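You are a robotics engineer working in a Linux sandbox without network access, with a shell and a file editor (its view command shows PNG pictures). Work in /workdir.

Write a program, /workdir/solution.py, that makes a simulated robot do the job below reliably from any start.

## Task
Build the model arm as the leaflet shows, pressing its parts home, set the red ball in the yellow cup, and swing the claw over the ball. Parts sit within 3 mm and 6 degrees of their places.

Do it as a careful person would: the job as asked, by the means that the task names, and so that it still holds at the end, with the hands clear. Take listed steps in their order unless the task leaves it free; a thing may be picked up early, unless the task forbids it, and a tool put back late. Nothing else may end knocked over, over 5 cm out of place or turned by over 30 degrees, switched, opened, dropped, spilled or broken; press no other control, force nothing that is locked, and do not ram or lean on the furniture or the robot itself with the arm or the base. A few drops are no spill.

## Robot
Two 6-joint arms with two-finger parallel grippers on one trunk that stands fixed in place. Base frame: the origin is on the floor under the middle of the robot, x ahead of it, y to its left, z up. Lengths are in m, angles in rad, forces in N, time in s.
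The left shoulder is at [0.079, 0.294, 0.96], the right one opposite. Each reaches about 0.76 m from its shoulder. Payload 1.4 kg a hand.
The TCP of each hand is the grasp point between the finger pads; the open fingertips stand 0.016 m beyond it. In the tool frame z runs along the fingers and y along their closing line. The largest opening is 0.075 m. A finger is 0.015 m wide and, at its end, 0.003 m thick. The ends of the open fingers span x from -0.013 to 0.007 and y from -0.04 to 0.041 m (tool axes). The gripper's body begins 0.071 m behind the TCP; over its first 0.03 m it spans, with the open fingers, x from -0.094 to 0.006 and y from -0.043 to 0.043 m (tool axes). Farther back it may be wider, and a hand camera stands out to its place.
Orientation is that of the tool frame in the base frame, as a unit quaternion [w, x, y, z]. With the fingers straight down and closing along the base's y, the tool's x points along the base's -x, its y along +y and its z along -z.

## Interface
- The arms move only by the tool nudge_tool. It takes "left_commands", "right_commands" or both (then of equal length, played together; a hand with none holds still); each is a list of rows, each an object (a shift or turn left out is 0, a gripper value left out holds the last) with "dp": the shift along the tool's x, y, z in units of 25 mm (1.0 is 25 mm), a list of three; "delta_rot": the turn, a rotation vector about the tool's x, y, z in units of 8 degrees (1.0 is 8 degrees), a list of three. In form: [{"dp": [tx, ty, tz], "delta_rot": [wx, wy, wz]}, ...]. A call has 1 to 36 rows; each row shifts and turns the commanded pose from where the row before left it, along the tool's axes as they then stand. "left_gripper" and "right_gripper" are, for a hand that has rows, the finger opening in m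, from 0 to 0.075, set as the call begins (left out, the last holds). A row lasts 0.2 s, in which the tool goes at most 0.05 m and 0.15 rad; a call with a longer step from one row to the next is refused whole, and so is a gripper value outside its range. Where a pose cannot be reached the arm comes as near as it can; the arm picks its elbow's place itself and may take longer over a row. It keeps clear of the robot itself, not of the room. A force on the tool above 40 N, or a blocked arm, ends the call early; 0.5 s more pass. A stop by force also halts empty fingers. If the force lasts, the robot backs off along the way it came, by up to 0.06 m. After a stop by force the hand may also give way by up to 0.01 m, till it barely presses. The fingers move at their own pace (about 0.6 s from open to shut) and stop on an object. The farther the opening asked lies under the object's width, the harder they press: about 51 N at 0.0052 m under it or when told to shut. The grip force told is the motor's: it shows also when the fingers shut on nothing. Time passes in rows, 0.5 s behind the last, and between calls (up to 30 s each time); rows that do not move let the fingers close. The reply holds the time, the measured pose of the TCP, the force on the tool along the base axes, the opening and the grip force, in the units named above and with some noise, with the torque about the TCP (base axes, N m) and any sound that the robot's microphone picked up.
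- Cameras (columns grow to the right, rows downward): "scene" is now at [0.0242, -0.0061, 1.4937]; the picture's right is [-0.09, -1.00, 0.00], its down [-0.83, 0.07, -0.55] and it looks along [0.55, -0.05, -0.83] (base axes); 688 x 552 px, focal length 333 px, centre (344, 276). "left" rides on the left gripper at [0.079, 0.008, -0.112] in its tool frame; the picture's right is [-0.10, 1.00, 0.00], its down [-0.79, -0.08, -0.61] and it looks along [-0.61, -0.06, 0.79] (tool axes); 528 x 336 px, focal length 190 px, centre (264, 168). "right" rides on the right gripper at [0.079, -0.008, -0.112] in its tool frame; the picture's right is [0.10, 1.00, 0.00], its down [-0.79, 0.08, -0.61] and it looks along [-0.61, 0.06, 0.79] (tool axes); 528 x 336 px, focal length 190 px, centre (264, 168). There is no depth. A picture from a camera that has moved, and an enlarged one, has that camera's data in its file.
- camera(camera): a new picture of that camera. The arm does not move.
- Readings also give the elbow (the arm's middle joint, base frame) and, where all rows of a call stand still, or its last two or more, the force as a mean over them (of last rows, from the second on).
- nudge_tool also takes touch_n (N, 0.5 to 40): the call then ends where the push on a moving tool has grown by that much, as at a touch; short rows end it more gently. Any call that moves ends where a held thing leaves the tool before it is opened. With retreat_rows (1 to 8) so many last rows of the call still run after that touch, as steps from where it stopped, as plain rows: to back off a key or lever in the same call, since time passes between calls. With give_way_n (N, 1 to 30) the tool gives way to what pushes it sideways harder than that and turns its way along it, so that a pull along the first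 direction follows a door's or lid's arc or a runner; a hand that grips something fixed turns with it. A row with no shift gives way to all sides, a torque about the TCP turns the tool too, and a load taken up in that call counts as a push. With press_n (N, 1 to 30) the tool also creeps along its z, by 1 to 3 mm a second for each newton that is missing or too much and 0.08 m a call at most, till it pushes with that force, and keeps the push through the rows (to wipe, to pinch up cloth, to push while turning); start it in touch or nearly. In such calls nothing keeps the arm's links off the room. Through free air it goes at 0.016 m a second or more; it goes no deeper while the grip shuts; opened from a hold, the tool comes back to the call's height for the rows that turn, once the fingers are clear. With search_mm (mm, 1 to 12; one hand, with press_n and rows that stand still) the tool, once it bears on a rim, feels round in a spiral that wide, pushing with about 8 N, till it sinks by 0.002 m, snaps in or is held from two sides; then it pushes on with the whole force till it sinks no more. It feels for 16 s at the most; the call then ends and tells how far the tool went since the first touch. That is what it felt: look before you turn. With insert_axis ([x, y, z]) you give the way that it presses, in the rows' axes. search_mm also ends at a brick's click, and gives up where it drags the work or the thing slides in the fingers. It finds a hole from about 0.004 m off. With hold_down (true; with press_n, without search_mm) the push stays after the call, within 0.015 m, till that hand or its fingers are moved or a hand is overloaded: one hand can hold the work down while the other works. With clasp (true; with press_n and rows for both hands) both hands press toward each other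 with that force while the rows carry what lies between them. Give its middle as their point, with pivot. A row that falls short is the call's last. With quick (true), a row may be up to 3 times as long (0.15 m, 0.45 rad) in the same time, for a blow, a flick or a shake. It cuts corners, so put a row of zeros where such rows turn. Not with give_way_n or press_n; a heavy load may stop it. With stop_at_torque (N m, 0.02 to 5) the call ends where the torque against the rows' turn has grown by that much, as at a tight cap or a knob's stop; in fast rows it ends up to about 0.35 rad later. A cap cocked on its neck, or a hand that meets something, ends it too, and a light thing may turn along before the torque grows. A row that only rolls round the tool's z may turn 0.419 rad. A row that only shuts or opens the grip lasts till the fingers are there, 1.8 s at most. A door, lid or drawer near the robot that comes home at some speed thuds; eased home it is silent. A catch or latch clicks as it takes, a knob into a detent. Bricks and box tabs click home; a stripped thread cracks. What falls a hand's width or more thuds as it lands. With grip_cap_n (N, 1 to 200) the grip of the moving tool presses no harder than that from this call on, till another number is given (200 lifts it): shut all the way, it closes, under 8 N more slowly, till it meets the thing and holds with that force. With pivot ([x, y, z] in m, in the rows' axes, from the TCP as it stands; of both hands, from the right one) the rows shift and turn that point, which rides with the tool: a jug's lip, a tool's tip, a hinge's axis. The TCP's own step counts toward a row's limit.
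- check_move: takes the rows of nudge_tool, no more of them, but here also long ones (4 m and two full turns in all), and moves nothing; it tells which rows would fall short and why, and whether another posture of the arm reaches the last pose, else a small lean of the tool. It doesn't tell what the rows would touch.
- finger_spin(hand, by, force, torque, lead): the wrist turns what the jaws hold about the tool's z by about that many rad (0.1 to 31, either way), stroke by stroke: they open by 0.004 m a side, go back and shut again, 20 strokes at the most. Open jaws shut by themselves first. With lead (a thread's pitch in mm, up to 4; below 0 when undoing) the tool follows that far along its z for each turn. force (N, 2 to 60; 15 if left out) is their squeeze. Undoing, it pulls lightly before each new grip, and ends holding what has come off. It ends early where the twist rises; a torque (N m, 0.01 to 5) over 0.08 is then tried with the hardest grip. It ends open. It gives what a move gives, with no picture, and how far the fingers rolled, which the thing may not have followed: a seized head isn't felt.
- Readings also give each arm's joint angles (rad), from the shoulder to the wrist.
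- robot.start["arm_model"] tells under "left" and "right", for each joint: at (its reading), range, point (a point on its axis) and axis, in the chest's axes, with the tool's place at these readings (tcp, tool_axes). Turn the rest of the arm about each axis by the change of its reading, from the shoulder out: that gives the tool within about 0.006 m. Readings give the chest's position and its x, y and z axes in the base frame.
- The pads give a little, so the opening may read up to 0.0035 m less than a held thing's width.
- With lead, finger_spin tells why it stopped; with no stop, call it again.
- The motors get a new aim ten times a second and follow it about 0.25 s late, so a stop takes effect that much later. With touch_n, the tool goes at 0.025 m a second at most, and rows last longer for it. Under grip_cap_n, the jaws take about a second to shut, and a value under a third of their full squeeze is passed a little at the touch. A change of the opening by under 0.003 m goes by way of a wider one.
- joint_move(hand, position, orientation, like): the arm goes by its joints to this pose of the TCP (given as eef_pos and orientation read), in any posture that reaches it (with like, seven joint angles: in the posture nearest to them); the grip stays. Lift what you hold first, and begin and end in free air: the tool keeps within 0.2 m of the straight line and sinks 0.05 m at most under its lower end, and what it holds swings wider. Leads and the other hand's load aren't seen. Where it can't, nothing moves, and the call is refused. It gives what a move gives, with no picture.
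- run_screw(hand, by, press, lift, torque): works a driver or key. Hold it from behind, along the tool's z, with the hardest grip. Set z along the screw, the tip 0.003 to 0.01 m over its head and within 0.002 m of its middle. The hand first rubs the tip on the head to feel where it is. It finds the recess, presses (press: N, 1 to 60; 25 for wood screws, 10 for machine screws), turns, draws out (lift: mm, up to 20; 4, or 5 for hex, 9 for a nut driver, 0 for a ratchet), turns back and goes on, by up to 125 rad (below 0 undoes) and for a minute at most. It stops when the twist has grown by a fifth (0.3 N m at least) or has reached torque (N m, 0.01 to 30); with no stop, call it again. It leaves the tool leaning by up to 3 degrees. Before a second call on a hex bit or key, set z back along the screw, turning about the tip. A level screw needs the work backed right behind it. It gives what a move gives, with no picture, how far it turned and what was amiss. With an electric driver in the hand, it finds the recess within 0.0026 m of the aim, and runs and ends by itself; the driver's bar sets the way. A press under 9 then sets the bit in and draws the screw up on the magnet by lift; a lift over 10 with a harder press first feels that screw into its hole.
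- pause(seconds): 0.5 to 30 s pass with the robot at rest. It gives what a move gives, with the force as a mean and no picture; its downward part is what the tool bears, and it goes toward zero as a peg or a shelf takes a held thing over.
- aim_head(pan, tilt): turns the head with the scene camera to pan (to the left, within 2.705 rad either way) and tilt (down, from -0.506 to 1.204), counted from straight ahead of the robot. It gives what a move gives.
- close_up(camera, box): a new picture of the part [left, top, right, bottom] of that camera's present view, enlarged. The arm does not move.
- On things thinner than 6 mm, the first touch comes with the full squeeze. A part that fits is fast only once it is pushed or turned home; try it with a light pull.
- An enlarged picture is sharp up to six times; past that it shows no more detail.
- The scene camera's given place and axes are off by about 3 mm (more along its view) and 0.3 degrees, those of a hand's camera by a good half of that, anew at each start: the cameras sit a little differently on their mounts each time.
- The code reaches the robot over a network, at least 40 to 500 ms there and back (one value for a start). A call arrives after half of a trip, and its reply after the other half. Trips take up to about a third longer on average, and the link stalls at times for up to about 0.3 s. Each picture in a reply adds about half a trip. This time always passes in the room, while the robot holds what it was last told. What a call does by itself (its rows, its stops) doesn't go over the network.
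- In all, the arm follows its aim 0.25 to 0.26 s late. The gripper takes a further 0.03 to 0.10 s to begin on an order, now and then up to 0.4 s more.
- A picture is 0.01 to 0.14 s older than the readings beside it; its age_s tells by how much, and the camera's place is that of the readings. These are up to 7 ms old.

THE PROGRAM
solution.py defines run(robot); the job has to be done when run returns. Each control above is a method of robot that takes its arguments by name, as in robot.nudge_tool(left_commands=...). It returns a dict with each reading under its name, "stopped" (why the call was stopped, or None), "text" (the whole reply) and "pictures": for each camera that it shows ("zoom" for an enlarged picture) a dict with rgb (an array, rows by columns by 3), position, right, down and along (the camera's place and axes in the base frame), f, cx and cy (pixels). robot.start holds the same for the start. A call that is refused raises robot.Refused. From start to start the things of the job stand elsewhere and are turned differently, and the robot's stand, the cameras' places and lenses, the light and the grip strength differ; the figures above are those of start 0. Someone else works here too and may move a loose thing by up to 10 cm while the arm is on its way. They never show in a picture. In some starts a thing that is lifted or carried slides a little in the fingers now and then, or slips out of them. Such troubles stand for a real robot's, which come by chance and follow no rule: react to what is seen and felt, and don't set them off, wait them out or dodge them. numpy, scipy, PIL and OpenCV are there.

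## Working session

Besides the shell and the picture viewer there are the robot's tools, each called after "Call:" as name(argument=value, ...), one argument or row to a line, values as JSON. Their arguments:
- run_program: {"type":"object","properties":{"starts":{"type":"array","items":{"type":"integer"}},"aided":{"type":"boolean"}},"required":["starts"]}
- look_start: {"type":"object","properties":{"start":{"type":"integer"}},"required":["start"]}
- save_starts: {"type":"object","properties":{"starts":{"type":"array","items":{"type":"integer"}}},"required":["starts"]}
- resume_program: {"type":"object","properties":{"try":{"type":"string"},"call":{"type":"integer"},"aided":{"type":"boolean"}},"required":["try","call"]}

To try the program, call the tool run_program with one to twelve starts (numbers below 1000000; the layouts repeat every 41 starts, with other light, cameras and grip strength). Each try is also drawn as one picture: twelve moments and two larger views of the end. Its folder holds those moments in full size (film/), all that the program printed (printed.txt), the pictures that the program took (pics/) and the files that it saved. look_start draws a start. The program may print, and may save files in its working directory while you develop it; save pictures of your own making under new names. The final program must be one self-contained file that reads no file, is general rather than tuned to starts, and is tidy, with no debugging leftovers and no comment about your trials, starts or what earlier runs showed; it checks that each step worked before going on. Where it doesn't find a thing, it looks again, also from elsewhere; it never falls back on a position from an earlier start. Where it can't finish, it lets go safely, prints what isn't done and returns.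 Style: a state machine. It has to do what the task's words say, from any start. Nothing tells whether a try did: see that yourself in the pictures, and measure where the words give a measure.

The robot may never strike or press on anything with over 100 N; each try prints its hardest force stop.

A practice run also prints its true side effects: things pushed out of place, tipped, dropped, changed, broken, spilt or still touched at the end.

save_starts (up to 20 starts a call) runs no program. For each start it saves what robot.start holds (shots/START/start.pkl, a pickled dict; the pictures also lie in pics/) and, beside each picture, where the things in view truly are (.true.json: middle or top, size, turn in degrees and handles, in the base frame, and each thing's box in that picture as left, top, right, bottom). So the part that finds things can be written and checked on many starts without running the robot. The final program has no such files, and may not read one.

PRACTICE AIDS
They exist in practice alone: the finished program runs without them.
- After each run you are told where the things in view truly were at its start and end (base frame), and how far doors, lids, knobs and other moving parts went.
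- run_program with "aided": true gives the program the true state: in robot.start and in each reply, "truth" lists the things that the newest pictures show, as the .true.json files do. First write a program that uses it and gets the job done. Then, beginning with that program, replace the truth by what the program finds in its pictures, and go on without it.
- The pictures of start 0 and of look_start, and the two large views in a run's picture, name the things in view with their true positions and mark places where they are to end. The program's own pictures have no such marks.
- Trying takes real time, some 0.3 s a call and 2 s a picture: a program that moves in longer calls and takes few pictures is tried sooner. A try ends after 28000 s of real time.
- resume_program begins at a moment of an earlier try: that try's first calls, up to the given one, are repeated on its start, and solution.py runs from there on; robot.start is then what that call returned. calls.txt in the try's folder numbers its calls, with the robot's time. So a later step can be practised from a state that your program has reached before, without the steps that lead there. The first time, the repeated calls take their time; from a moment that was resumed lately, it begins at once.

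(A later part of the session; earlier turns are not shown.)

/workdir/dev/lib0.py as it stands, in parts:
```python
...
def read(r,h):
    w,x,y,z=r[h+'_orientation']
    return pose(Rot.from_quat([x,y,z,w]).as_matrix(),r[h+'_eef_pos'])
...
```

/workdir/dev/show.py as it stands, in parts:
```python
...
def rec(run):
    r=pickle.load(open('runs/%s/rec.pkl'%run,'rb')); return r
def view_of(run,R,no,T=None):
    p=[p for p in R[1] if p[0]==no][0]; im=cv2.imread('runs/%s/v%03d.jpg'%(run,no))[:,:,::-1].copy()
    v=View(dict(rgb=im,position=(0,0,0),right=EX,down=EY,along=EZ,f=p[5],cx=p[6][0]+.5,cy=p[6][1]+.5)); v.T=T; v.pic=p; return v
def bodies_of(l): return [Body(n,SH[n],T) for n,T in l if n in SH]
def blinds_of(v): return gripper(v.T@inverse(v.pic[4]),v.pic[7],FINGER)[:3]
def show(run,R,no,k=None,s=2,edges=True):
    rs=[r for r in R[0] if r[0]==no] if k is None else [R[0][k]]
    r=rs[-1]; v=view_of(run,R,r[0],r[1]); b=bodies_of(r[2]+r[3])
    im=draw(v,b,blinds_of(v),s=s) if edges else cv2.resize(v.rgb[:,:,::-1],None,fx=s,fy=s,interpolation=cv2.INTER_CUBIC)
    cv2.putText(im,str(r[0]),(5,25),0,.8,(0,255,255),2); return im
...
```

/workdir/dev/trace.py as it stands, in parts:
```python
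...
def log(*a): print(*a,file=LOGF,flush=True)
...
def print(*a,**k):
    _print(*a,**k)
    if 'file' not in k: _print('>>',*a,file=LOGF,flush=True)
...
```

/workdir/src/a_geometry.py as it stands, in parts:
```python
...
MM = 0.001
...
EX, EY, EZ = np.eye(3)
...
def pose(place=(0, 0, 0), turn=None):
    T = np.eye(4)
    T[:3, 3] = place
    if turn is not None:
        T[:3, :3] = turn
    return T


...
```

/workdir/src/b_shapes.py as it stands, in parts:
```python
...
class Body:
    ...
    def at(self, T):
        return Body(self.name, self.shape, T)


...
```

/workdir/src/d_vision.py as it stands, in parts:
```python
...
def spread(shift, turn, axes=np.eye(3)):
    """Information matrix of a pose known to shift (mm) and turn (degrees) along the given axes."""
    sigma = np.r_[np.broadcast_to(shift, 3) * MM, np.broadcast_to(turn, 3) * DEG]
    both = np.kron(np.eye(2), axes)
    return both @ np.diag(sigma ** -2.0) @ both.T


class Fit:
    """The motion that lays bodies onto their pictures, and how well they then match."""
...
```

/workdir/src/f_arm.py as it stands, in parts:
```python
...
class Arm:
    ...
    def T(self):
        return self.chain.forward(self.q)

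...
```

```bash
cd /workdir; cat dev/show.py; awk '/call 291 PICK/{p=1} p&&/call 308/{exit} p' runs/029_start71/log.txt | cut -c1-170; C=2 S=1 python3 dev/show.py 029_start71 79 80 82 83
```

```text
exec(open('dev/vis.py').read())
SH={k:v.shape for k,v in KINDS.items()}
def rec(run):
    r=pickle.load(open('runs/%s/rec.pkl'%run,'rb')); return r
def view_of(run,R,no,T=None):
    p=[p for p in R[1] if p[0]==no][0]; im=cv2.imread('runs/%s/v%03d.jpg'%(run,no))[:,:,::-1].copy()
    v=View(dict(rgb=im,position=(0,0,0),right=EX,down=EY,along=EZ,f=p[5],cx=p[6][0]+.5,cy=p[6][1]+.5)); v.T=T; v.pic=p; return v
def bodies_of(l): return [Body(n,SH[n],T) for n,T in l if n in SH]
def blinds_of(v): return gripper(v.T@inverse(v.pic[4]),v.pic[7],FINGER)[:3]
def show(run,R,no,k=None,s=2,edges=True):
    rs=[r for r in R[0] if r[0]==no] if k is None else [R[0][k]]
    r=rs[-1]; v=view_of(run,R,r[0],r[1]); b=bodies_of(r[2]+r[3])
    im=draw(v,b,blinds_of(v),s=s) if edges else cv2.resize(v.rgb[:,:,::-1],None,fx=s,fy=s,interpolation=cv2.INTER_CUBIC)
    cv2.putText(im,str(r[0]),(5,25),0,.8,(0,255,255),2); return im
if __name__=='__main__':
    run=sys.argv[1]; R=rec(run); s=float(os.environ.get('S',1.5)); ims=[]
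    for a in sys.argv[2:]:
        e=not a.endswith('r'); a=a.rstrip('r'); ims.append(show(run,R,None,int(a[1:]),s,e) if a[0]=='/' else show(run,R,int(a),None,s,e))
    n=int(os.environ.get('C',2))
    while len(ims)%n: ims.append(ims[0]*0)
    cv2.imwrite('/tmp/m.png',np.vstack([np.hstack(ims[i:i+n]) for i in range(0,len(ims),n)]))
== 546 call 291 PICK boom R(471,140,5)t30/g38 c0.0 route 0.9
   566 l travel<park<hand_for n25 at [214.6 597.1 965.2] miss [1.1 -2.3 1.0 | -0.2 0.1 -0.4] w38.4 F [-0.8, -1.0, -1.4] 
   574 r travel<pick<pick n27 at [453.9 107.5 873.3] miss [-2.1 -0.9 -4.9 | -0.7 0.3 -0.3] w38.0 F [-1.4, -0.9, -0.1] 
     fit#76/222 find_self 15 [3.2 0.9 1.0 | 0.4 -0.2 -0.5] m0.85 n618
     fit#76/223 find_part boom [0.0 0.0 -0.0 | 0.1 0.0 0.0] m0.92 n253
     fit#76/224 find_part boom [0.0 0.0 -0.1 | 0.2 0.1 0.0] m0.92 n253
   577 r go<pick<pick n9 at [469.2 128.8 796. ] miss [-5.3 -1.4 -1.1 | -0.4 0.3 0.4] w38.0 F [2.9, 2.5, 0.0] 
     fit#77/225 find_self 15 [0.7 -1.7 1.5 | 0.3 0.5 0.0] m0.60 n528
     fit#77/226 find_self 15 [2.0 2.5 -1.6 | 0.4 -0.5 0.8] m0.40 n548
     fit#77/227 find_part boom [0.5 0.6 0.1 | 0.4 0.1 -0.3] m0.61 n248
   579 r trim<pick<pick n3 at [464.2 125.1 792.2] miss [1.1 2.4 0.7 | 0.3 -0.3 0.0] w38.0 F [-0.9, -2.2, -1.3] 
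   580 r trim<pick<pick n3 at [465.6 126.2 792.9] miss [-1.0 1.9 0.3 | 0.3 -0.1 0.3] w38.0 F [-2.1, -2.0, 0.6] 
   581 r trim<pick<pick n3 at [463.7 128.  793.1] miss [0.4 -0.5 -0.1 | 0.2 0.2 0.0] w38.0 F [2.0, 0.5, -0.2] 
   583 r go<pick<pick n7 at [470.4 139.1 769.3] miss [-1.4 -3.2 -1.7 | -0.6 0.3 -0.1] w38.0 F [3.5, 3.4, 1.7] 
     fit#78/228 find_self 15 [-0.3 0.1 0.3 | 0.0 0.1 0.0] m0.69 n426
     fit#78/229 find_self 15 [-0.3 0.1 0.4 | 0.1 0.1 -0.0] m0.70 n426
     fit#78/230 find_part boom [0.3 0.6 -0.2 | 0.2 0.0 -0.1] m0.64 n226
   585 r trim<pick<pick n3 at [470.1 137.7 768.9] miss [-1.4 -0.8 -1.0 | -0.3 0.2 0.1] w38.0 F [1.1, 0.5, -0.3] 
   586 r trim<pick<pick n3 at [470.3 137.3 768.8] miss [-1.1 -0.6 -1.3 | -0.2 0.2 -0.0] w38.0 F [-1.9, -2.6, 0.0] 
   587 r trim<pick<pick n3 at [468.  135.6 766.2] miss [1.3 0.6 2.0 | 0.2 -0.2 0.1] w38.0 F [3.4, 4.3, -1.3] 
   588 r shut_on<pick<pick n1 at [467.  134.8 764.7]  w19.2 F [3.4, 3.7, 0.6] 
   591 r pick<pick n10 at [463.9 129.7 793. ] miss [3.0 5.1 13.7 | 1.1 -1.2 0.1] w19.2 F [-3.6, -3.6, -1.9] 
     fit#79/231 find_load boom [1.0 1.2 2.7 | 1.4 -0.9 0.1] m0.61 n198
     fit#79/232 find_load boom [2.9 5.3 -0.5 | 0.2 -0.5 0.0] m0.67 n199
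     fit#79/233 find_load boom [1.0 1.6 1.1 | -0.1 0.0 0.1] m0.63 n193
```

View /tmp/m.png

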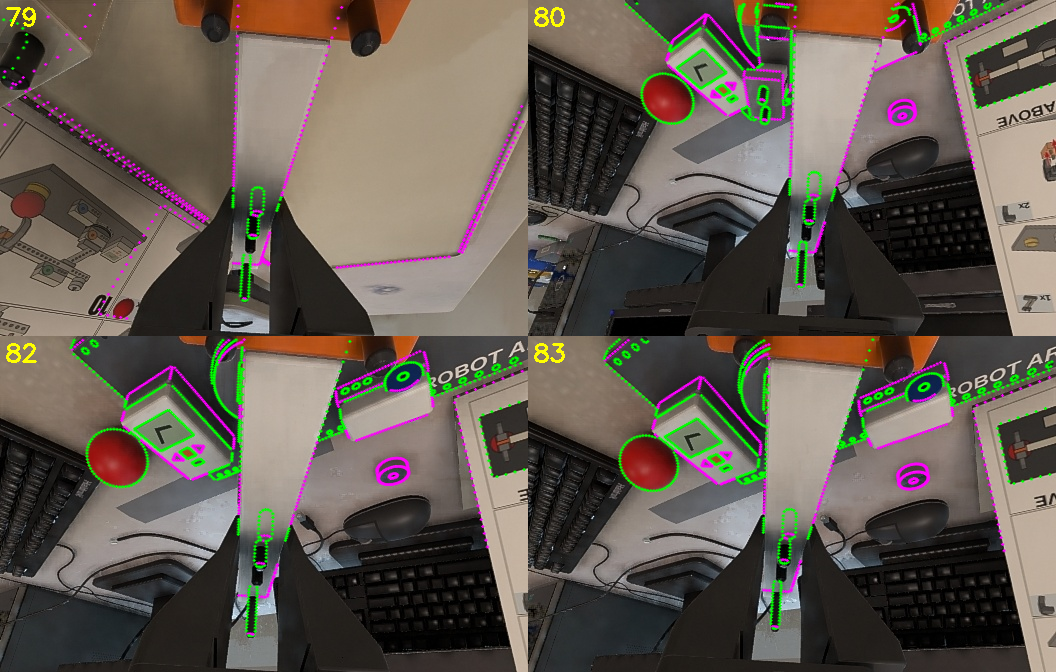

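```bash
cd /workdir; C=2 S=1.3 python3 dev/show.py 029_start71 76 77 78 79
```

```text
(no output)
```

View /tmp/m.png

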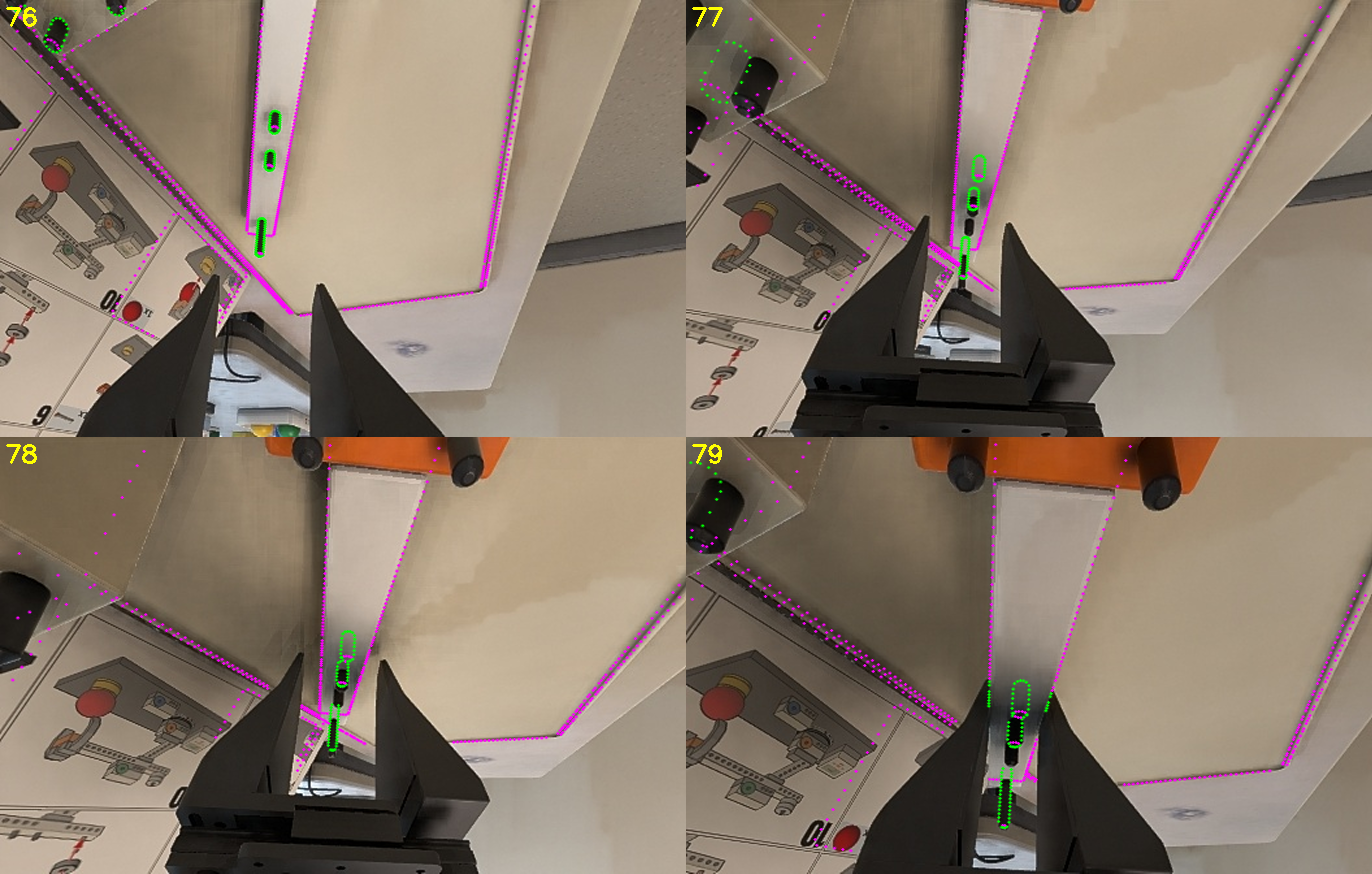

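```bash
cd /workdir; cat src/d_vision.py
```

```text
# ---------------------------------------------------------------------------------------------
# Vision: matching the edges of shapes with the edges in a picture
# ---------------------------------------------------------------------------------------------

class View:
    """A picture with its camera; T is the camera's pose."""

    def __init__(self, picture):
        self.rgb = np.asarray(picture["rgb"], np.uint8)
        axes = np.array([picture["right"], picture["down"], picture["along"]], float).T
        left, _, right = np.linalg.svd(axes)
        self.T = pose(picture["position"], left @ right)
        self.f = picture["f"]
        self.centre = np.array([picture["cx"], picture["cy"]]) - 0.5
        self.size = np.array(self.rgb.shape[1::-1])

    @property
    def eye(self):
        return self.T[:3, 3]

    def project(self, points):
        local = (points - self.eye) @ self.T[:3, :3]
        return self.centre + self.f * local[..., :2] / np.maximum(local[..., 2:], 1e-3)

    def rays(self, pixels):
        flat = (pixels - self.centre) / self.f
        return unit(np.concatenate([flat, np.ones_like(flat[..., :1])], -1)) @ self.T[:3, :3].T

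    def on_plane(self, pixels, height):
        rays = self.rays(np.asarray(pixels, float))
        return self.eye + rays * (height - self.eye[2]) / np.minimum(rays[..., 2:], -1e-3)

    def inside(self, pixels, margin=0):
        return ((pixels >= margin) & (pixels <= self.size - 1 - margin)).all(-1)

    def sample(self, pixels):
        """Colours at a two-dimensional array of pixels."""
        return cv2.remap(self.rgb, pixels.astype(np.float32), None, cv2.INTER_LINEAR,
                         borderMode=cv2.BORDER_REPLICATE).astype(np.float32)

    def cast(self, bodies, pixels):
        """Distance, colour and index of the body that each pixel should show."""
        rays = self.rays(pixels)
        depth, owner = np.full(len(rays), np.inf), np.full(len(rays), -1)
        colour = np.tile(np.array(DESK_COLOUR, float), (len(rays), 1))
        for index, body in enumerate(bodies):
            towards = body.middle - self.eye
            near = np.flatnonzero(towards @ towards - (rays @ towards) ** 2 < body.shape.radius ** 2)
            if len(near):
                reach, which = body.shape.cast(apply(inverse(body.T), self.eye), rays[near] @ body.T[:3, :3])
                hit = reach < depth[near]
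                depth[near[hit]], owner[near[hit]] = reach[hit], index
                colour[near[hit]] = np.array([s["colour"] for s in body.shape.solids])[which[hit]]
        return depth, colour, owner


class Outline:
    """The visible edge samples of some bodies, with the change of colour expected across each."""

    def __init__(self, view, bodies, others=(), most=900, clip=True):
        parts = []
        for index, body in enumerate(bodies):
            table, points, out, rim = body.shape.contour(apply(inverse(body.T), view.eye))
            parts.append(np.c_[apply(body.T, points), out @ body.T[:3, :3].T, rim, table[:, 12:],
                               np.full(len(rim), index), np.arange(len(rim))])
        rows = np.concatenate(parts)
        ahead = (rows[:, :3] - view.eye) @ view.T[:3, 2] > 0.03
        rows = rows[ahead & (view.inside(view.project(rows[:, :3]), 3) | (not clip))]
        if len(rows) > 2 * most:
            rows = rows[np.random.default_rng(0).permutation(len(rows))[:2 * most]]
        points, out, rim, mark = rows[:, :3], rows[:, 3:6], rows[:, 6] > 0, rows[:, 8] == MARK
        pixels = view.project(points)
        normals = unit(view.project(points + 1e-4 * out) - pixels)
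        reach = np.linalg.norm(points - view.eye, axis=1)
        aside = np.clip(0.9 * MM * view.f / reach, 1.5, 4)[:, None] * normals
        depth, colour, owner = view.cast(list(bodies) + list(others), np.r_[pixels - aside, pixels + aside])
        depth, colour, owner = depth.reshape(2, -1), colour.reshape(2, -1, 3), owner.reshape(2, -1)
        slack = np.choose(rows[:, 8].astype(int), [3.5 * MM + 2 * rows[:, 7], 9 * MM + rows[:, 7], 6 * MM])
        seen = (depth[1] > reach - slack) & (rim | (depth[0] > reach - slack)) & (owner[0] == rows[:, 13])
        seen &= mark | (colour[0] == rows[:, 10:13]).all(1)
        seen &= ~mark | ((owner[1] == rows[:, 13]) & (colour[0] == colour[1]).all(1)
                         & (np.abs(depth.mean(0) - reach) < 0.7 * MM))
        change = np.log(colour[1] + 20) - np.log(rows[:, 10:13] + 20)
        size = np.linalg.norm(change, axis=1)
        flush = (size == 0) & (np.abs(depth[1] - reach) < slack)
        seen &= ~(flush & (rim | (rows[:, 7] > 2 * MM)))
        self.points, self.out, self.pixels, self.normals = points[seen], out[seen], pixels[seen], normals[seen]
        self.body, self.row = rows[seen, 13].astype(int), rows[seen, 14].astype(int)
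        shiny = (rows[:, 10:13] == COLOURS["steel"]).all(1) | (colour[1] == COLOURS["steel"]).all(1)
        self.signed = ((size > 0.62) & ~shiny)[seen]
        self.change = unit(change[seen])
        self.weight = np.where(mark, 1.0, np.where(flush, 0.3, np.where(size > 0.62, 0.7, 0.4)))[seen]

    def __len__(self):
        return len(self.points)

    def candidates(self, view, reach):
        """Offsets and strengths of the best three edges on a short line across each sample."""
        steps = np.arange(-reach - 2, reach + 3)
        line = self.pixels[:, None] + steps[None, :, None] * self.normals[:, None]
        along = self.normals[:, None, ::-1] * (1, -1)
        profile = (view.sample(line - along) + view.sample(line) + view.sample(line + along)) / 3
        slope = profile[:, 2:] - profile[:, :-2]
        slope[:, 1:-1] = 0.25 * slope[:, :-2] + 0.5 * slope[:, 1:-1] + 0.25 * slope[:, 2:]
        score = np.where(self.signed[:, None], np.einsum("ijk,ik->ij", slope, self.change),
                         np.linalg.norm(slope, axis=2))
        before, here, after = score[:, :-2], score[:, 1:-1], score[:, 2:]
        contrast = here / (profile[:, 2:-2].mean(2) + 30)
        strength = np.where((here >= before) & (here > after), np.clip((contrast - 0.04) / 0.16, 0, 1), 0)
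        offset = steps[2:-2] + np.clip((after - before) / (4 * here - 2 * before - 2 * after + 1e-6), -1, 1)
        best = np.argsort(-strength * np.abs(contrast), axis=1)[:, :3]
        return np.take_along_axis(offset, best, 1), np.take_along_axis(strength, best, 1)

    def jacobian(self, view, centre):
        """Pixels that each sample moves along its normal for a twist about centre."""
        local = (self.points - view.eye) @ view.T[:3, :3]
        pull = np.c_[self.normals, -(self.normals * local[:, :2]).sum(1) / local[:, 2]]
        pull = (pull * view.f / local[:, 2:]) @ view.T[:3, :3].T
        return np.c_[pull, np.cross(self.points - centre, pull)]


def spread(shift, turn, axes=np.eye(3)):
    """Information matrix of a pose known to shift (mm) and turn (degrees) along the given axes."""
    sigma = np.r_[np.broadcast_to(shift, 3) * MM, np.broadcast_to(turn, 3) * DEG]
    both = np.kron(np.eye(2), axes)
    return both @ np.diag(sigma ** -2.0) @ both.T


class Fit:
    """The motion that lays bodies onto their pictures, and how well they then match."""

    EDGE_NOISE = 2.0

    def __init__(self, views, bodies, others, centre, prior, reaches=(8, 4, 3), start=np.zeros(6)):
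        self.step, self.centre = np.array(start, float), centre
        self.match, self.count, self.information = 0.0, 0, prior
        self.matches = np.zeros(len(bodies))
        for reach in reaches:
            moved = [body.at(self.motion @ body.T) for body in bodies]
            lines = []
            for view in views:
                outline = Outline(view, moved, others)
                if len(outline):
                    lines.append((outline.jacobian(view, centre + self.step[:3]), outline.weight,
                                  outline.body, *outline.candidates(view, reach)))
            if not lines:
                self.match = 0.0
                return
            self.solve(prior, reach, *map(np.concatenate, zip(*lines)))

    def solve(self, prior, reach, jacobian, weight, body, offsets, strengths):
        change = np.zeros(6)
        for width in np.geomspace(max(reach / 2, 0.8), max(reach / 5, 0.8), 6):
            errors = offsets - (jacobian @ change)[:, None]
            belief = strengths * np.exp(-0.5 * (errors / width) ** 2)
            belief *= (weight / (belief.sum(1) + 0.2) / self.EDGE_NOISE ** 2)[:, None]
            self.information = prior + (jacobian.T * belief.sum(1)) @ jacobian
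            change = change + np.linalg.solve(
                self.information, jacobian.T @ (belief * errors).sum(1) - prior @ (self.step + change))
        self.step = np.r_[self.step[:3] + change[:3], rotvec(rot(change[3:]) @ rot(self.step[3:]))]
        found = weight * (strengths * (np.abs(offsets - (jacobian @ change)[:, None]) < 1.3)).max(1)
        self.match, self.count = found.sum() / weight.sum(), len(weight)
        self.counts = np.bincount(body, weight, len(self.matches))
        self.matches = np.bincount(body, found, len(self.matches)) / (self.counts + 1e-9)

    @property
    def motion(self):
        return twist(self.step, self.centre)


class EdgeMaps:
    """A reduced picture as maps of edge strength, one for each direction and sign."""

    BORDER = 70

    def __init__(self, view, shrink):
        self.shrink = shrink
        small = cv2.GaussianBlur(view.rgb, (0, 0), 0.5 * shrink)[::shrink, ::shrink].astype(np.float32)
        level = cv2.blur(small.mean(2), (3, 3))[..., None] + 30
        across, down = (cv2.Sobel(small, cv2.CV_32F, *order) / (4 * level) for order in ((1, 0), (0, 1)))
        aa, ad, dd = (np.einsum("ijk,ijk->ij", *pair) for pair in ((across, across), (across, down), (down, down)))
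        strength = np.clip((np.sqrt(aa + dd) - 0.04) / 0.2, 0, 1)
        across, down = across.sum(2), down.sum(2)
        self.edges = np.zeros((24, *aa.shape), np.uint8)
        for index in range(8):
            cos, sin = float(np.cos(index * np.pi / 8)), float(np.sin(index * np.pi / 8))
            share = ((cos * cos * aa + 2 * cos * sin * ad + sin * sin * dd) / (aa + dd + 1e-9)) ** 2
            response, brighter = 40 * strength * share * share, across * cos + down * sin > 0
            self.edges[index::8] = response * brighter, response * ~brighter, response
        self.pooled = {}

    def mute(self, outline):
        """Take out the edges that an outline accounts for."""
        directions = np.rint(np.arctan2(outline.normals[:, 1], outline.normals[:, 0]) * 8 / np.pi).astype(int)
        masks = np.ones((8, *self.edges.shape[1:]), np.uint8)
        for pixel, normal, direction in zip(outline.pixels / self.shrink, outline.normals, directions):
            ends = np.rint([pixel + way * normal[::-1] * (2, -2) for way in (1, -1)]).astype(int).tolist()
            for index in range(direction - 1, direction + 2):
                cv2.line(masks[index % 8], *ends, 0, 2)
        self.edges *= np.tile(masks, (3, 1, 1))
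        self.pooled = {}

    def windows(self, pool, radius):
        """The maps in cells of pool steps, less what clutter gives by chance, as square windows."""
        if pool not in self.pooled:
            maps = np.array([cv2.blur(cv2.dilate(edges, np.ones((pool + 1,) * 2)), (pool + 1,) * 2,
                                      anchor=(pool // 2,) * 2)[::pool, ::pool] for edges in self.edges], np.int8)
            clutter = cv2.blur(maps[16:].mean(0), (5, 5))
            maps[:16] -= (0.6 * clutter).astype(np.int8)
            maps[16:] -= clutter.astype(np.int8)
            self.pooled[pool] = np.pad(maps, ((0, 0), (self.BORDER,) * 2, (self.BORDER,) * 2))
        return np.lib.stride_tricks.sliding_window_view(self.pooled[pool], (2 * radius + 1,) * 2, (1, 2))

    def scores(self, windows, pool, pixels, normals, polarity):
        """Mean edge strength under the samples, for each shift within a window."""
        angle = np.rint(np.arctan2(normals[:, 1], normals[:, 0]) * 8 / np.pi).astype(int)
        channel = np.where(polarity == 0, 16 + angle % 8, (angle + 8 * (polarity < 0)) % 16)
        cells = np.rint(pixels / (self.shrink * pool)).astype(int) + self.BORDER - windows.shape[-1] // 2
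        ok = ((cells >= 0) & (cells < windows.shape[2:0:-1])).all(1)
        return windows[channel[ok], cells[ok, 1], cells[ok, 0]].sum(0, dtype=np.int16) / np.float32(40 * len(pixels))


def polarity_of(outline):
    brighter = outline.change.sum(1)
    return np.where(outline.signed & (np.abs(brighter) > 1), np.sign(brighter), 0)


def search_turn(view, bodies, others, angle):
    """The turn about the eye, of up to angle, under which the bodies best meet the picture."""
    outline = Outline(view, bodies, others, most=400)
    if len(outline) < 10:
        return np.zeros(3)
    shrink = max(2, int(angle * view.f / 16))
    radius = int(angle * view.f / shrink) + 1
    maps = EdgeMaps(view, shrink)
    windows = maps.windows(1, radius)
    sight = unit(unit(outline.points - view.eye).mean(0))
    cells = np.arange(-radius, radius + 1) / radius
    bias = 1 - 0.1 * (cells[:, None] ** 2 + cells ** 2)
    best = (-1.0, None, None)
    for roll in np.linspace(-angle, angle, 2 * int(angle / (2 * DEG)) + 1):
        pixels = view.project(apply(twist(np.r_[0, 0, 0, sight * roll], view.eye), outline.points))
        scores = maps.scores(windows, 1, pixels, outline.normals, polarity_of(outline)) * bias
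        row, column = np.unravel_index(scores.argmax(), scores.shape)
        if scores.max() > best[0]:
            best = (scores.max(), roll, np.array([column - radius, row - radius]) * shrink)
    moved = view.rays(view.project(view.eye + sight) + best[2])
    return np.cross(sight, moved) + sight * best[1]


def log_colour(rgb):
    return np.log(np.asarray(rgb) + 20.0)


def colours(view, body, others, count=24):
    """Expected and seen colours over the part of a body that shows, and the share of it that does."""
    corners = view.project(skin(body))
    margin = body.shape.skin[:, 3].max() * view.f / norm(body.middle - view.eye) + 1
    pixels = np.stack(np.meshgrid(*np.linspace(corners.min(0) - margin, corners.max(0) + margin, count).T), -1)
    pixels = pixels.reshape(-1, 2)
    depth, expected, owner = view.cast([body], pixels)
    shows = (owner == 0) & view.inside(pixels)
    whole = max(shows.sum(), 1)
    if shows.any():
        shows[shows] = view.cast(others, pixels[shows])[0] > depth[shows] - 1 * MM
    seen = view.sample(pixels[:, None])[:, 0]
    return log_colour(expected[shows]), log_colour(seen[shows]), shows.sum() / whole


def likeness(view, body, others, gain):
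    """How well the colours in a picture are those of a body, from 0 to 1."""
    expected, seen, share = colours(view, body, others)
    if share < 0.35:
        return 0.0
    error = seen - expected - gain
    light, shine = error.mean(1), 0.65 if body.name == "weight" else 0.4
    agree = np.exp(-0.5 * (light / shine) ** 2 - 0.5 * ((error - light[:, None]) ** 2).sum(1) / 0.25 ** 2)
    _, group, counts = np.unique(expected.sum(1), return_inverse=True, return_counts=True)
    return np.average(agree, weights=counts[group] ** -0.5) * min(share / 0.75, 1)


def novelty(view, body, others):
    """Less than 1 if much of a body's outline is borrowed from the edges of other things."""
    near = [other for other in others if norm(other.middle - body.middle) < other.shape.radius + 0.1]
    own, theirs = Outline(view, [body], others, most=100), near and Outline(view, near, most=4000)
    if not len(own) or not len(theirs):
        return 1.0
    pixel = MM * view.f / norm(body.middle - view.eye)
    apart = theirs.pixels - own.pixels[:, None]
    borrowed = ((np.abs((apart * own.normals[:, None]).sum(2)) < 1.5 * pixel) & (np.abs(apart).max(2) < 4 * pixel)
                & (np.abs(own.normals @ theirs.normals.T) > 0.95)).any(1)
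    return 1 - 1.2 * max(borrowed.mean() - 0.25, 0)


def hub_evidence(view, body, others):
    """How strongly the hub of a motor shows in its own colour, where the body has it."""
    expected, seen, _ = colours(view, body, others, 90)
    expected, seen = (c - c.mean(1, keepdims=True) for c in (expected, seen))
    hub = np.linalg.norm(expected, axis=1) > 0.2
    if hub.sum() < 3 or hub.all():
        return 0.0
    tint = seen[hub] - np.median(seen[~hub], axis=0)
    along = (tint * unit(expected[hub])).sum(1)
    return np.clip(2.2 * along - 1.6 * np.linalg.norm(tint, axis=1), 0, 0.3).sum() / np.sqrt(hub.sum())
```

```bash
cd /workdir; cat > dev/matches.py <<'E'
import sys,glob,re,collections,numpy as np
D=collections.defaultdict(list)
for f in sorted(sum([glob.glob('runs/%s_start*/log.txt'%a) for a in sys.argv[1:]],[])):
    best={}
    for l in open(f):
        m=re.match(r'\s+fit#(\d+)/\d+ (find_part|find_load) (\w+) .* m([\d.]+) n(\d+)',l)
        if m: k=(m[2],m[3],int(m[1])); best[k]=max(best.get(k,0),float(m[4]))
    for (w,n,no),v in best.items(): D[w,n].append((v,f.split('/')[1],no))
for k in sorted(D):
    v=np.array([x[0] for x in D[k]]); print(k,len(v),np.percentile(v,[1,3,10,25,50,90]).round(2))
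for w in('find_part','find_load'):
    c=collections.defaultdict(list)
    for v,r,no in D[w,'boom']:
        if v<.72: c[r].append('%d:%.2f'%(no,v))
    for r in c: print(w,r,' '.join(c[r][:10]))
E
python3 dev/matches.py 024 028 029
```

```text
('find_load', 'ball') 113 [0.64 0.64 0.68 0.75 0.81 0.88]
('find_load', 'blue') 201 [0.6  0.63 0.68 0.73 0.8  0.88]
('find_load', 'boom') 343 [0.6  0.64 0.68 0.7  0.77 0.9 ]
('find_load', 'controller') 164 [0.7  0.75 0.82 0.87 0.91 0.99]
('find_load', 'cup') 136 [0.7  0.73 0.8  0.84 0.89 0.96]
('find_load', 'green') 132 [0.56 0.61 0.69 0.77 0.81 0.88]
('find_load', 'jaw') 465 [0.33 0.63 0.73 0.81 0.87 0.94]
('find_load', 'orange') 148 [0.58 0.62 0.66 0.69 0.76 0.85]
('find_load', 'strut') 171 [0.63 0.63 0.69 0.75 0.79 0.87]
('find_load', 'weight') 217 [0.68 0.74 0.78 0.83 0.87 0.93]
('find_part', 'ball') 106 [0.51 0.58 0.7  0.83 0.95 1.  ]
('find_part', 'blue') 184 [0.2  0.68 0.79 0.84 0.89 0.94]
('find_part', 'boom') 231 [0.62 0.72 0.82 0.87 0.91 0.96]
('find_part', 'controller') 121 [0.62 0.73 0.85 0.89 0.95 0.99]
('find_part', 'cup') 108 [0.66 0.72 0.78 0.82 0.87 0.98]
('find_part', 'green') 99 [0.64 0.71 0.77 0.81 0.88 0.95]
('find_part', 'jaw') 223 [0.52 0.57 0.62 0.69 0.78 0.88]
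('find_part', 'orange') 119 [0.65 0.72 0.78 0.82 0.86 0.93]
('find_part', 'strut') 137 [0.62 0.67 0.7  0.75 0.79 0.87]
('find_part', 'weight') 181 [0.35 0.67 0.71 0.77 0.84 0.92]
find_part 024_start20 78:0.17
find_part 028_start37 55:0.67
find_part 029_start71 77:0.61 78:0.64 112:0.70 114:0.70 214:0.42
find_load 024_start20 91:0.71
find_load 024_start22 65:0.69 66:0.66 67:0.71 68:0.71
find_load 024_start24 71:0.71 72:0.69 73:0.68 74:0.69
find_load 024_start25 77:0.71 78:0.71 79:0.68 80:0.68
find_load 024_start26 70:0.70 71:0.69
find_load 024_start27 68:0.60 69:0.60 70:0.60
find_load 024_start28 65:0.71 66:0.69
find_load 024_start29 65:0.69 66:0.70 67:0.63 68:0.64
find_load 028_start27 69:0.69 70:0.58 71:0.59
find_load 028_start31 47:0.71 48:0.70 52:0.67
find_load 028_start32 58:0.71 59:0.70
find_load 028_start33 77:0.70 81:0.70
find_load 028_start34 56:0.71 59:0.69 62:0.71 63:0.70 64:0.69 65:0.71 66:0.67 67:0.65 68:0.70 69:0.68
find_load 028_start36 58:0.60 59:0.49
find_load 028_start39 59:0.69
find_load 028_start40 54:0.70 56:0.71 57:0.68 58:0.70 59:0.69 60:0.68 61:0.71 63:0.66 64:0.70 65:0.68
find_load 029_start71 79:0.67 80:0.68 82:0.67 83:0.69 84:0.67 85:0.67 86:0.70 87:0.69 89:0.63 90:0.69
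find_load 029_start77 73:0.71
find_load 029_start80 59:0.67
find_load 029_start81 61:0.69 62:0.68 63:0.67
```

```bash
cd /workdir; export OMP_NUM_THREADS=1 OPENBLAS_NUM_THREADS=1; cat > dev/t_len.py <<'E'
exec(open('dev/show.py').read().split("if __name__")[0])
run=sys.argv[1]; R=rec(run)
for no in map(int,sys.argv[2:]):
    r=[r for r in R[0] if r[0]==no and len(r[2])==1 and r[2][0][0]=='boom'][-1]; v=view_of(run,R,no,r[1]); b=bodies_of(r[2])[0]; others=bodies_of(r[3])+blinds_of(v)
    out=[]; t=time.time()
    for s in range(-60,61,12):
        c=b.at(b.T@pose(EX*s*MM)); f=Fit([v],[c],others,c.middle,spread((5,2,2),(1.5,1.5,1.5),c.T[:3,:3]),(20,12,7,4,3))
        out.append('%d>%.0f:%.2f/%d'%(s,s+f.step[:3]@b.T[:3,0]/MM,f.match,f.count))
    print(no,' '.join(out),'%.1fs'%(time.time()-t))
E
python3 dev/t_len.py 029_start71 76 77 78 79 80 82 112 114; python3 dev/t_len.py 028_start27 69 70 71;  python3 dev/t_len.py 028_start36 58 59; python3 dev/t_len.py 028_start37 55;  python3 dev/t_len.py 028_start34 65 67
```

```text
76 -60>-60:0.36/421 -48>-51:0.24/381 -36>-48:0.19/371 -24>-24:0.63/276 -12>-1:0.91/254 0>-0:0.92/253 12>1:0.91/253 24>24:0.66/227 36>25:0.66/227 48>38:0.26/219 60>58:0.56/166 0.7s
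77 -60>-59:0.42/432 -48>-47:0.49/316 -36>-32:0.83/282 -24>-31:0.83/279 -12>-16:0.68/261 0>-13:0.66/260 12>-3:0.64/253 24>22:0.49/238 36>29:0.49/229 48>54:0.53/203 60>65:0.60/173 0.6s
78 -60>-61:0.40/398 -48>-54:0.38/400 -36>-31:0.80/295 -24>-31:0.80/294 -12>-13:0.71/230 0>-6:0.70/229 12>-4:0.68/228 24>13:0.58/227 36>23:0.50/225 48>37:0.47/217 60>57:0.48/199 0.7s
79 -60>-63:0.28/387 -48>-52:0.37/368 -36>-37:0.43/319 -24>-26:0.73/271 -12>-19:0.69/220 0>1:0.66/197 12>1:0.68/196 24>10:0.57/199 36>24:0.42/198 48>57:0.44/190 60>62:0.46/188 0.8s
80 -60>-65:0.25/410 -48>-48:0.36/362 -36>-37:0.48/325 -24>-26:0.77/271 -12>-16:0.71/202 0>-13:0.74/197 12>5:0.68/193 24>9:0.60/198 36>24:0.50/208 48>61:0.44/188 60>61:0.44/188 0.8s
82 -60>-62:0.27/392 -48>-50:0.37/345 -36>-36:0.50/290 -24>-28:0.76/251 -12>-23:0.79/201 0>0:0.66/193 12>5:0.61/191 24>16:0.57/203 36>22:0.46/201 48>57:0.49/186 60>60:0.48/184 0.8s
112 -60>-60:0.32/446 -48>-50:0.39/444 -36>-34:0.64/407 -24>-22:0.91/351 -12>-9:0.75/279 0>-14:0.68/324 12>-3:0.74/272 24>9:0.70/268 36>31:0.51/249 48>43:0.51/238 60>65:0.54/215 0.8s
114 -60>-61:0.41/414 -48>-53:0.41/348 -36>-36:0.56/342 -24>-24:0.87/302 -12>-24:0.88/300 0>-4:0.76/235 12>-1:0.73/233 24>12:0.62/234 36>22:0.56/228 48>40:0.49/220 60>64:0.49/202 0.7s
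69 -60>-59:0.38/207 -48>-54:0.36/213 -36>-33:0.31/233 -24>-19:0.41/237 -12>-3:0.66/229 0>-0:0.67/228 12>0:0.67/228 24>22:0.40/194 36>32:0.39/219 48>45:0.35/192 60>57:0.29/173 0.8s
70 -60>-61:0.17/149 -48>-49:0.13/200 -36>-33:0.18/199 -24>-28:0.28/169 -12>-8:0.32/179 0>-1:0.32/180 12>2:0.40/147 24>20:0.25/125 36>32:0.27/126 48>33:0.29/151 60>64:0.18/134 0.7s
71 -60>-59:0.32/206 -48>-52:0.30/206 -36>-33:0.33/238 -24>-17:0.38/232 -12>-2:0.55/233 0>0:0.50/230 12>0:0.55/230 24>23:0.43/194 36>38:0.38/182 48>45:0.38/164 60>58:0.36/118 0.7s
58 -60>-62:0.30/182 -48>-54:0.21/192 -36>-32:0.18/235 -24>-19:0.23/205 -12>-9:0.43/173 0>0:0.46/182 12>2:0.47/189 24>30:0.31/152 36>28:0.31/137 48>32:0.30/154 60>57:0.19/128 0.7s
59 -60>-57:0.15/180 -48>-50:0.17/203 -36>-36:0.18/195 -24>-26:0.24/143 -12>-6:0.36/143 0>-0:0.34/144 12>1:0.31/124 24>27:0.33/130 36>29:0.29/129 48>31:0.27/180 60>60:0.17/139 0.8s
55 -60>-48:0.37/215 -48>-43:0.40/252 -36>-28:0.43/273 -24>-27:0.51/222 -12>-1:0.64/218 0>-0:0.63/221 12>-0:0.61/222 24>0:0.61/223 36>39:0.50/198 48>47:0.53/198 60>60:0.37/236 1.0s
65 -60>-60:0.31/209 -48>-49:0.38/254 -36>-28:0.38/255 -24>-11:0.57/271 -12>-6:0.59/268 0>-0:0.70/270 12>5:0.56/259 24>19:0.45/253 36>32:0.34/197 48>45:0.39/198 60>55:0.28/179 1.0s
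67 -60>-59:0.30/216 -48>-50:0.37/251 -36>-28:0.42/253 -24>-14:0.50/276 -12>-5:0.55/269 0>-0:0.67/268 12>20:0.38/259 24>17:0.39/214 36>33:0.33/186 48>40:0.37/192 60>57:0.37/177 0.9s
```

```bash
cd /workdir; for f in runs/02[2489]_start*/log.txt; do awk -v r=$(echo $f | cut -d/ -f2) '/^==/{j=0} /^==.*PICK jaw [LR]\([-0-9]*,[-0-9]*,(5[0-9]|6[0-9])\)/{j=1; d=$7} j&&/ pick<pick n/{sub(/.*miss/,""); print r,d,$0}' $f; done | cut -c1-130; awk '/PICK jaw.*t12.g42L/{p=1} p{print; n++} n>32{exit}' runs/029_start76/log.txt | cut -c1-160
```

```text
022_start13 R(540,80,58)t44/g42  [0.3 0.4 -1.2 | -0.0 0.1 0.1] w23.2 F [3.2, 2.3, -0.3] 
022_start17 R(527,-23,58)t44/g42  [-0.3 0.5 0.4 | -0.2 0.0 -0.1] w23.0 F [0.0, -0.4, -0.3] 
022_start17 R(500,-22,58)t38/g42  [0.8 -0.2 1.3 | -0.1 0.0 -0.1] w23.3 F [-0.1, -1.5, -1.1] 
022_start4 R(561,-21,59)t34/g42  [-0.4 2.3 2.3 | -0.2 0.1 0.2] w23.2 F [0.2, 1.9, -0.3] 
022_start4 R(588,-21,58)t38/g42  [1.4 2.2 8.2 | 0.2 -0.5 0.1] w23.4 F [1.0, 0.0, -1.1] 
024_start20 R(487,-74,57)t20/g42  [-0.7 1.8 1.1 | 0.1 -0.2 0.1] w23.2 F [0.9, 1.6, -0.8] 
024_start20 R(460,-73,58)t20/g42  [-2.2 -0.2 -1.7 | -0.2 0.2 0.1] w22.8 F [2.8, 2.3, 0.6] 
024_start23 R(539,-19,58)t38/g42  [-0.6 0.8 0.8 | -0.0 0.2 -0.0] w22.9 F [-1.6, -1.0, -0.8] 
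024_start24 R(589,28,58)t60/g42  [0.6 0.6 -1.3 | -0.3 0.3 0.1] w23.0 F [-1.9, -0.9, -0.3] 
024_start25 L(566,-68,58)t59/g30  [0.4 -1.7 5.1 | -0.4 -0.3 -0.1] w11.1 F [0.4, 0.5, -0.6] 
024_start26 L(550,-87,58)t59/g30  [-0.0 -0.7 4.9 | 0.0 -0.1 -0.0] w11.2 F [1.5, -1.4, -0.6] 
024_start26 L(578,-87,58)t50/g42  [2.6 -2.3 9.5 | -0.6 -0.9 0.1] w22.9 F [1.5, -1.8, -1.1] 
024_start29 R(567,-26,58)t50/g42  [-0.9 0.2 -0.5 | -0.1 0.1 0.0] w23.3 F [0.1, -0.2, -0.7] 
028_start33 R(516,-21,58)t38/g42  [-1.3 -1.3 -1.3 | -0.3 0.3 0.0] w23.3 F [-0.3, -0.3, -0.4] 
028_start39 R(591,79,58)t50/g42  [7.2 6.2 20.1 | 2.0 -2.3 -0.1] w22.9 F [-5.8, -4.7, -3.8] 
028_start40 R(467,31,58)t35/g42  [-1.1 -2.6 -1.2 | -0.2 0.3 -0.2] w23.4 F [3.2, 3.1, -0.2] 
029_start35 R(465,-21,58)t20/g42  [1.3 1.2 4.5 | 0.3 -0.4 -0.0] w23.3 F [1.9, 1.8, 0.2] 
029_start61 R(487,-76,58)t19/g42  [0.4 1.1 4.9 | 0.3 -0.5 0.0] w23.4 F [0.6, -0.1, -0.8] 
029_start61 R(461,-75,58)t20/g42  [1.2 0.9 1.5 | 0.0 -0.2 0.1] w23.3 F [-0.2, 0.3, 0.2] 
029_start76 R(461,-22,58)t12/g42L  [4.5 5.2 19.0 | 1.6 -1.9 0.1] w23.8 F [0.4, 0.2, -4.4] 
029_start80 R(588,78,58)t50/g42  [-0.6 0.2 0.9 | 0.2 0.1 0.0] w23.3 F [1.2, 0.3, 0.6] 
029_start81 R(453,15,58)t30/g42  [-1.6 -1.5 -1.8 | -0.1 0.3 -0.0] w23.3 F [1.8, 1.2, -0.7] 
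== 792 call 461 PICK jaw R(461,-22,58)t12/g42L c1.8 route 3.6
   800 r travel<pick<pick n19 at [458.7 -35.7 931.5] miss [-1.6 -2.0 -2.9 | -0.1 0.8 -0.1] w42.4 F [-3.6, -1.6, -1.1] 
     fit#124/515 find_self 15 [3.9 3.0 -2.8 | 0.5 -0.3 -0.3] m0.84 n386
     fit#124/516 find_part jaw [0.0 -0.1 -0.1 | -0.1 -0.0 0.1] m0.78 n154
     fit#124/517 find_part jaw [0.0 -0.1 -0.1 | -0.1 0.0 0.2] m0.79 n154
   802 r go<pick<pick n9 at [458.  -26.  846.2] miss [1.5 -1.7 3.4 | 0.2 -0.4 -0.1] w42.4 F [1.8, 0.5, -0.6] 
     fit#125/518 find_self 15 [0.1 1.2 0.2 | 0.2 -0.1 0.1] m0.85 n367
     fit#125/519 find_part jaw [0.1 0.0 -0.1 | -0.0 0.0 -0.1] m0.79 n162
   805 r go<pick<pick n7 at [458.9 -23.3 820.9] miss [1.4 -0.7 -1.0 | 0.0 -0.2 0.2] w42.4 F [2.1, 1.1, 0.2] 
     fit#126/520 find_self 15 [0.2 0.2 0.3 | 0.0 -0.1 -0.1] m0.86 n349
     fit#126/521 find_part jaw [0.1 0.0 -0.1 | -0.0 -0.0 0.0] m0.80 n162
   806 r trim<pick<pick n3 at [459.8 -24.2 820.5] miss [0.4 0.5 -0.2 | 0.1 -0.1 0.1] w42.4 F [-0.9, 0.3, -1.6] 
   807 r shut_on<pick<pick n1 at [459.9 -24.6 821.9]  w24.3 F [-1.0, -1.0, 1.0] 
   810 r pick<pick n10 at [455.4 -29.9 844.9] miss [4.5 5.2 19.0 | 1.6 -1.9 0.1] w23.8 F [0.4, 0.2, -4.4] 
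     fit#127/522 find_load jaw [-0.2 0.1 -0.1 | -0.9 -0.4 0.8] m0.57 n101
     fit#127/523 find_load jaw [1.2 0.7 -1.6 | -0.5 -0.4 0.3] m0.66 n102
     fit#127/524 find_load jaw [0.1 0.9 -0.5 | -0.5 -0.6 0.6] m0.67 n104
     fit#127/525 find_load jaw [0.2 0.4 -0.3 | -0.4 -0.4 0.3] m0.65 n101
     fit#127/526 find_load jaw [2.2 0.9 1.4 | -0.6 -0.5 0.5] m0.67 n105
     fit#127/527 find_load jaw [3.7 0.6 4.0 | -0.3 -0.6 -0.0] m0.64 n106
     fit#127/528 find_load jaw [-0.9 1.9 -3.5 | 0.0 -0.3 0.4] m0.56 n105
     fit#127/529 find_load jaw [-1.7 1.2 -0.3 | -0.3 -0.5 0.2] m0.63 n106
     fit#127/530 find_load jaw [-0.0 0.9 2.0 | -0.1 -0.2 -0.2] m0.65 n105
     fit#127/531 find_load jaw [4.5 0.2 0.7 | -0.5 -0.5 0.3] m0.67 n102
     fit#127/532 find_load jaw [4.6 -0.4 3.3 | -0.2 -0.1 0.2] m0.42 n101
     fit#127/533 find_load jaw [-3.0 0.2 -2.3 | -0.4 -0.0 0.3] m0.34 n108
     fit#127/534 find_load jaw [1.4 1.7 -2.8 | 0.1 0.8 0.3] m0.56 n105
     fit#127/535 find_load jaw [2.3 1.2 0.9 | 0.1 1.0 0.3] m0.66 n104
     fit#127/536 find_load jaw [3.2 0.6 4.4 | 0.1 0.8 0.2] m0.67 n104
     fit#127/537 find_load jaw [-1.9 1.7 -1.9 | 0.4 -0.5 0.1] m0.73 n101
     fit#127/538 find_load jaw [-1.9 1.4 0.1 | -0.1 1.2 0.2] m0.73 n106
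     fit#127/539 find_load jaw [-0.5 0.9 3.0 | -0.0 1.3 -0.1] m0.70 n103
     fit#127/540 find_load jaw [3.0 -0.2 1.4 | -0.2 0.9 0.1] m0.67 n100
```

```bash
cd /workdir; awk '/PICK jaw R.591,79,58/{p=1} p{print; n++} n>40{exit}' runs/028_start39/log.txt | grep -v "find_load" | cut -c1-160; awk '/PICK jaw R.591,79,58/{p=1} p&&/find_load/{print; n++} n>2{exit}' runs/028_start39/log.txt
```

```text
== 648 call 404 PICK jaw R(591,79,58)t50/g42 c0.9 route 3.2
   654 r travel<pick<pick n15 at [528.9  83.4 896.2] miss [2.4 -5.0 -1.0 | -0.5 -0.8 -0.5] w41.8 F [3.3, 3.5, 0.0] 
     fit#97/395 find_self 15 [1.8 -1.0 1.6 | -0.0 -0.4 -0.3] m0.78 n353
     fit#97/396 find_part jaw [0.0 0.3 0.0 | -0.1 0.0 0.0] m0.89 n62
     fit#97/397 find_part jaw [-0.1 0.3 -0.0 | -0.2 0.2 0.2] m0.88 n63
   657 r go<pick<pick n8 at [569.7  79.2 835.2] miss [-1.5 -0.1 -2.7 | 0.1 -0.3 -0.1] w41.8 F [-0.2, -2.1, -0.8] 
     fit#98/398 find_self 15 [0.0 0.2 0.8 | 0.0 -0.0 0.0] m0.73 n307
     fit#98/399 find_part jaw [0.0 0.2 -0.3 | -0.1 0.0 -0.0] m0.69 n55
   660 r go<pick<pick n7 at [584.3  80.9 813.8] miss [-2.3 -1.5 -5.2 | 0.0 0.5 0.1] w41.8 F [5.5, 4.2, 1.6] 
     fit#99/400 find_self 15 [0.9 0.4 2.6 | 0.1 -0.3 -0.1] m0.72 n273
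     fit#99/401 find_part jaw [0.3 0.0 -0.0 | 0.0 0.1 -0.1] m0.67 n40
   661 r trim<pick<pick n3 at [582.3  80.2 809.5] miss [0.2 -0.7 -0.7 | -0.1 0.2 -0.2] w41.8 F [1.4, 0.1, -0.9] 
   662 r shut_on<pick<pick n1 at [583.   79.4 809.6]  w22.9 F [-0.3, 0.4, -0.8] 
   665 r pick<pick n9 at [575.8  73.2 816.3] miss [7.2 6.2 20.1 | 2.0 -2.3 -0.1] w22.9 F [-5.8, -4.7, -3.8] 
== 665 call 414 MOUNT jaw R(665,-219,151)t51/g42 c0.3 route 0.3
   670 r travel<hover<fit_part n19 at [ 661.5 -229.3  963.6] miss [-3.1 3.9 -7.8 | 0.3 1.4 1.4] w22.9 F [1.6, -0.6, 0.2] 
     fit#101/408 find_self 11 [0.2 2.9 0.6 | -0.1 -0.1 0.4] m0.84 n589
     fit#101/409 find_seat boom [-0.1 -0.1 0.1 | -0.2 -0.2 -0.2] m0.80 n403
    seat: part is off [3.1 -7.6 59.4 | -0.6 -0.0 -1.6] swing 41.6 grip [-0.1 0.8 2.0 | 2.4 -0.3 0.1]
   673 r go<align<fit_part n9 at [ 661.2 -222.   929.5] miss [-2.2 -3.0 -10.0 | 0.2 1.3 -0.4] w22.9 F [-1.5, -0.2, -0.9] 
!! Trouble: the left jaw is held up on its way down
>> Trouble: the left jaw is held up on its way down.
== 673 call 417 RECOVER  
   675 r go<withdraw<recover n8 at [ 661.7 -221.8  964.4] miss [-0.3 -0.2 -0.0 | -0.1 0.6 -0.0] w22.9 F [-2.3, -0.6, -1.5] 
== 675 call 418 SURVEY  
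   682 r travel<park<look_at_desk n19 at [ 198.8 -598.6  971.3] miss [0.4 -1.7 -5.9 | 0.9 0.8 -0.4] w22.9 F [0.2, 2.1, -1.5] 
  world leaf(727,119,131) boar(538,227,33) ball(594,-362,26) jaw(479,37,14) missing [] swing 41.1
== 682 call 429 MOUNT jaw R(664,-220,151)t52/g42 c0.3 route 7.3
   697 r travel<hover<fit_part n19 at [ 663.8 -224.6  959.7] miss [-6.2 -1.4 -4.4 | 0.5 1.6 -0.3] w22.9 F [-1.0, 0.0, -0.4] 
     fit#102/411 find_self 11 [1.4 3.3 1.3 | -0.2 -0.4 0.7] m0.84 n585
     fit#102/412 find_seat boom [0.1 0.1 -0.1 | -0.2 -0.0 -0.1] m0.80 n395
    seat: part is off [6.5 -1.6 54.7 | 1.1 -2.6 -0.3] swing 41.1 grip [-0.0 0.4 2.8 | 0.5 -0.3 0.1]
   700 r go<align<fit_part n8 at [ 661.9 -228.5  931.9] miss [-3.9 2.3 -11.9 | 0.1 1.7 0.2] w22.9 F [1.4, -0.1, 0.5] 
!! Trouble: the left jaw is held up on its way down
     fit#100/402 find_load jaw [-0.5 -0.0 -1.7 | 0.0 0.9 -0.1] m0.66 n63
     fit#100/403 find_load jaw [1.3 0.1 -0.2 | 0.1 0.1 -0.0] m0.65 n65
     fit#100/404 find_load jaw [-3.1 -0.2 0.4 | 0.0 0.2 -0.0] m0.67 n65
```

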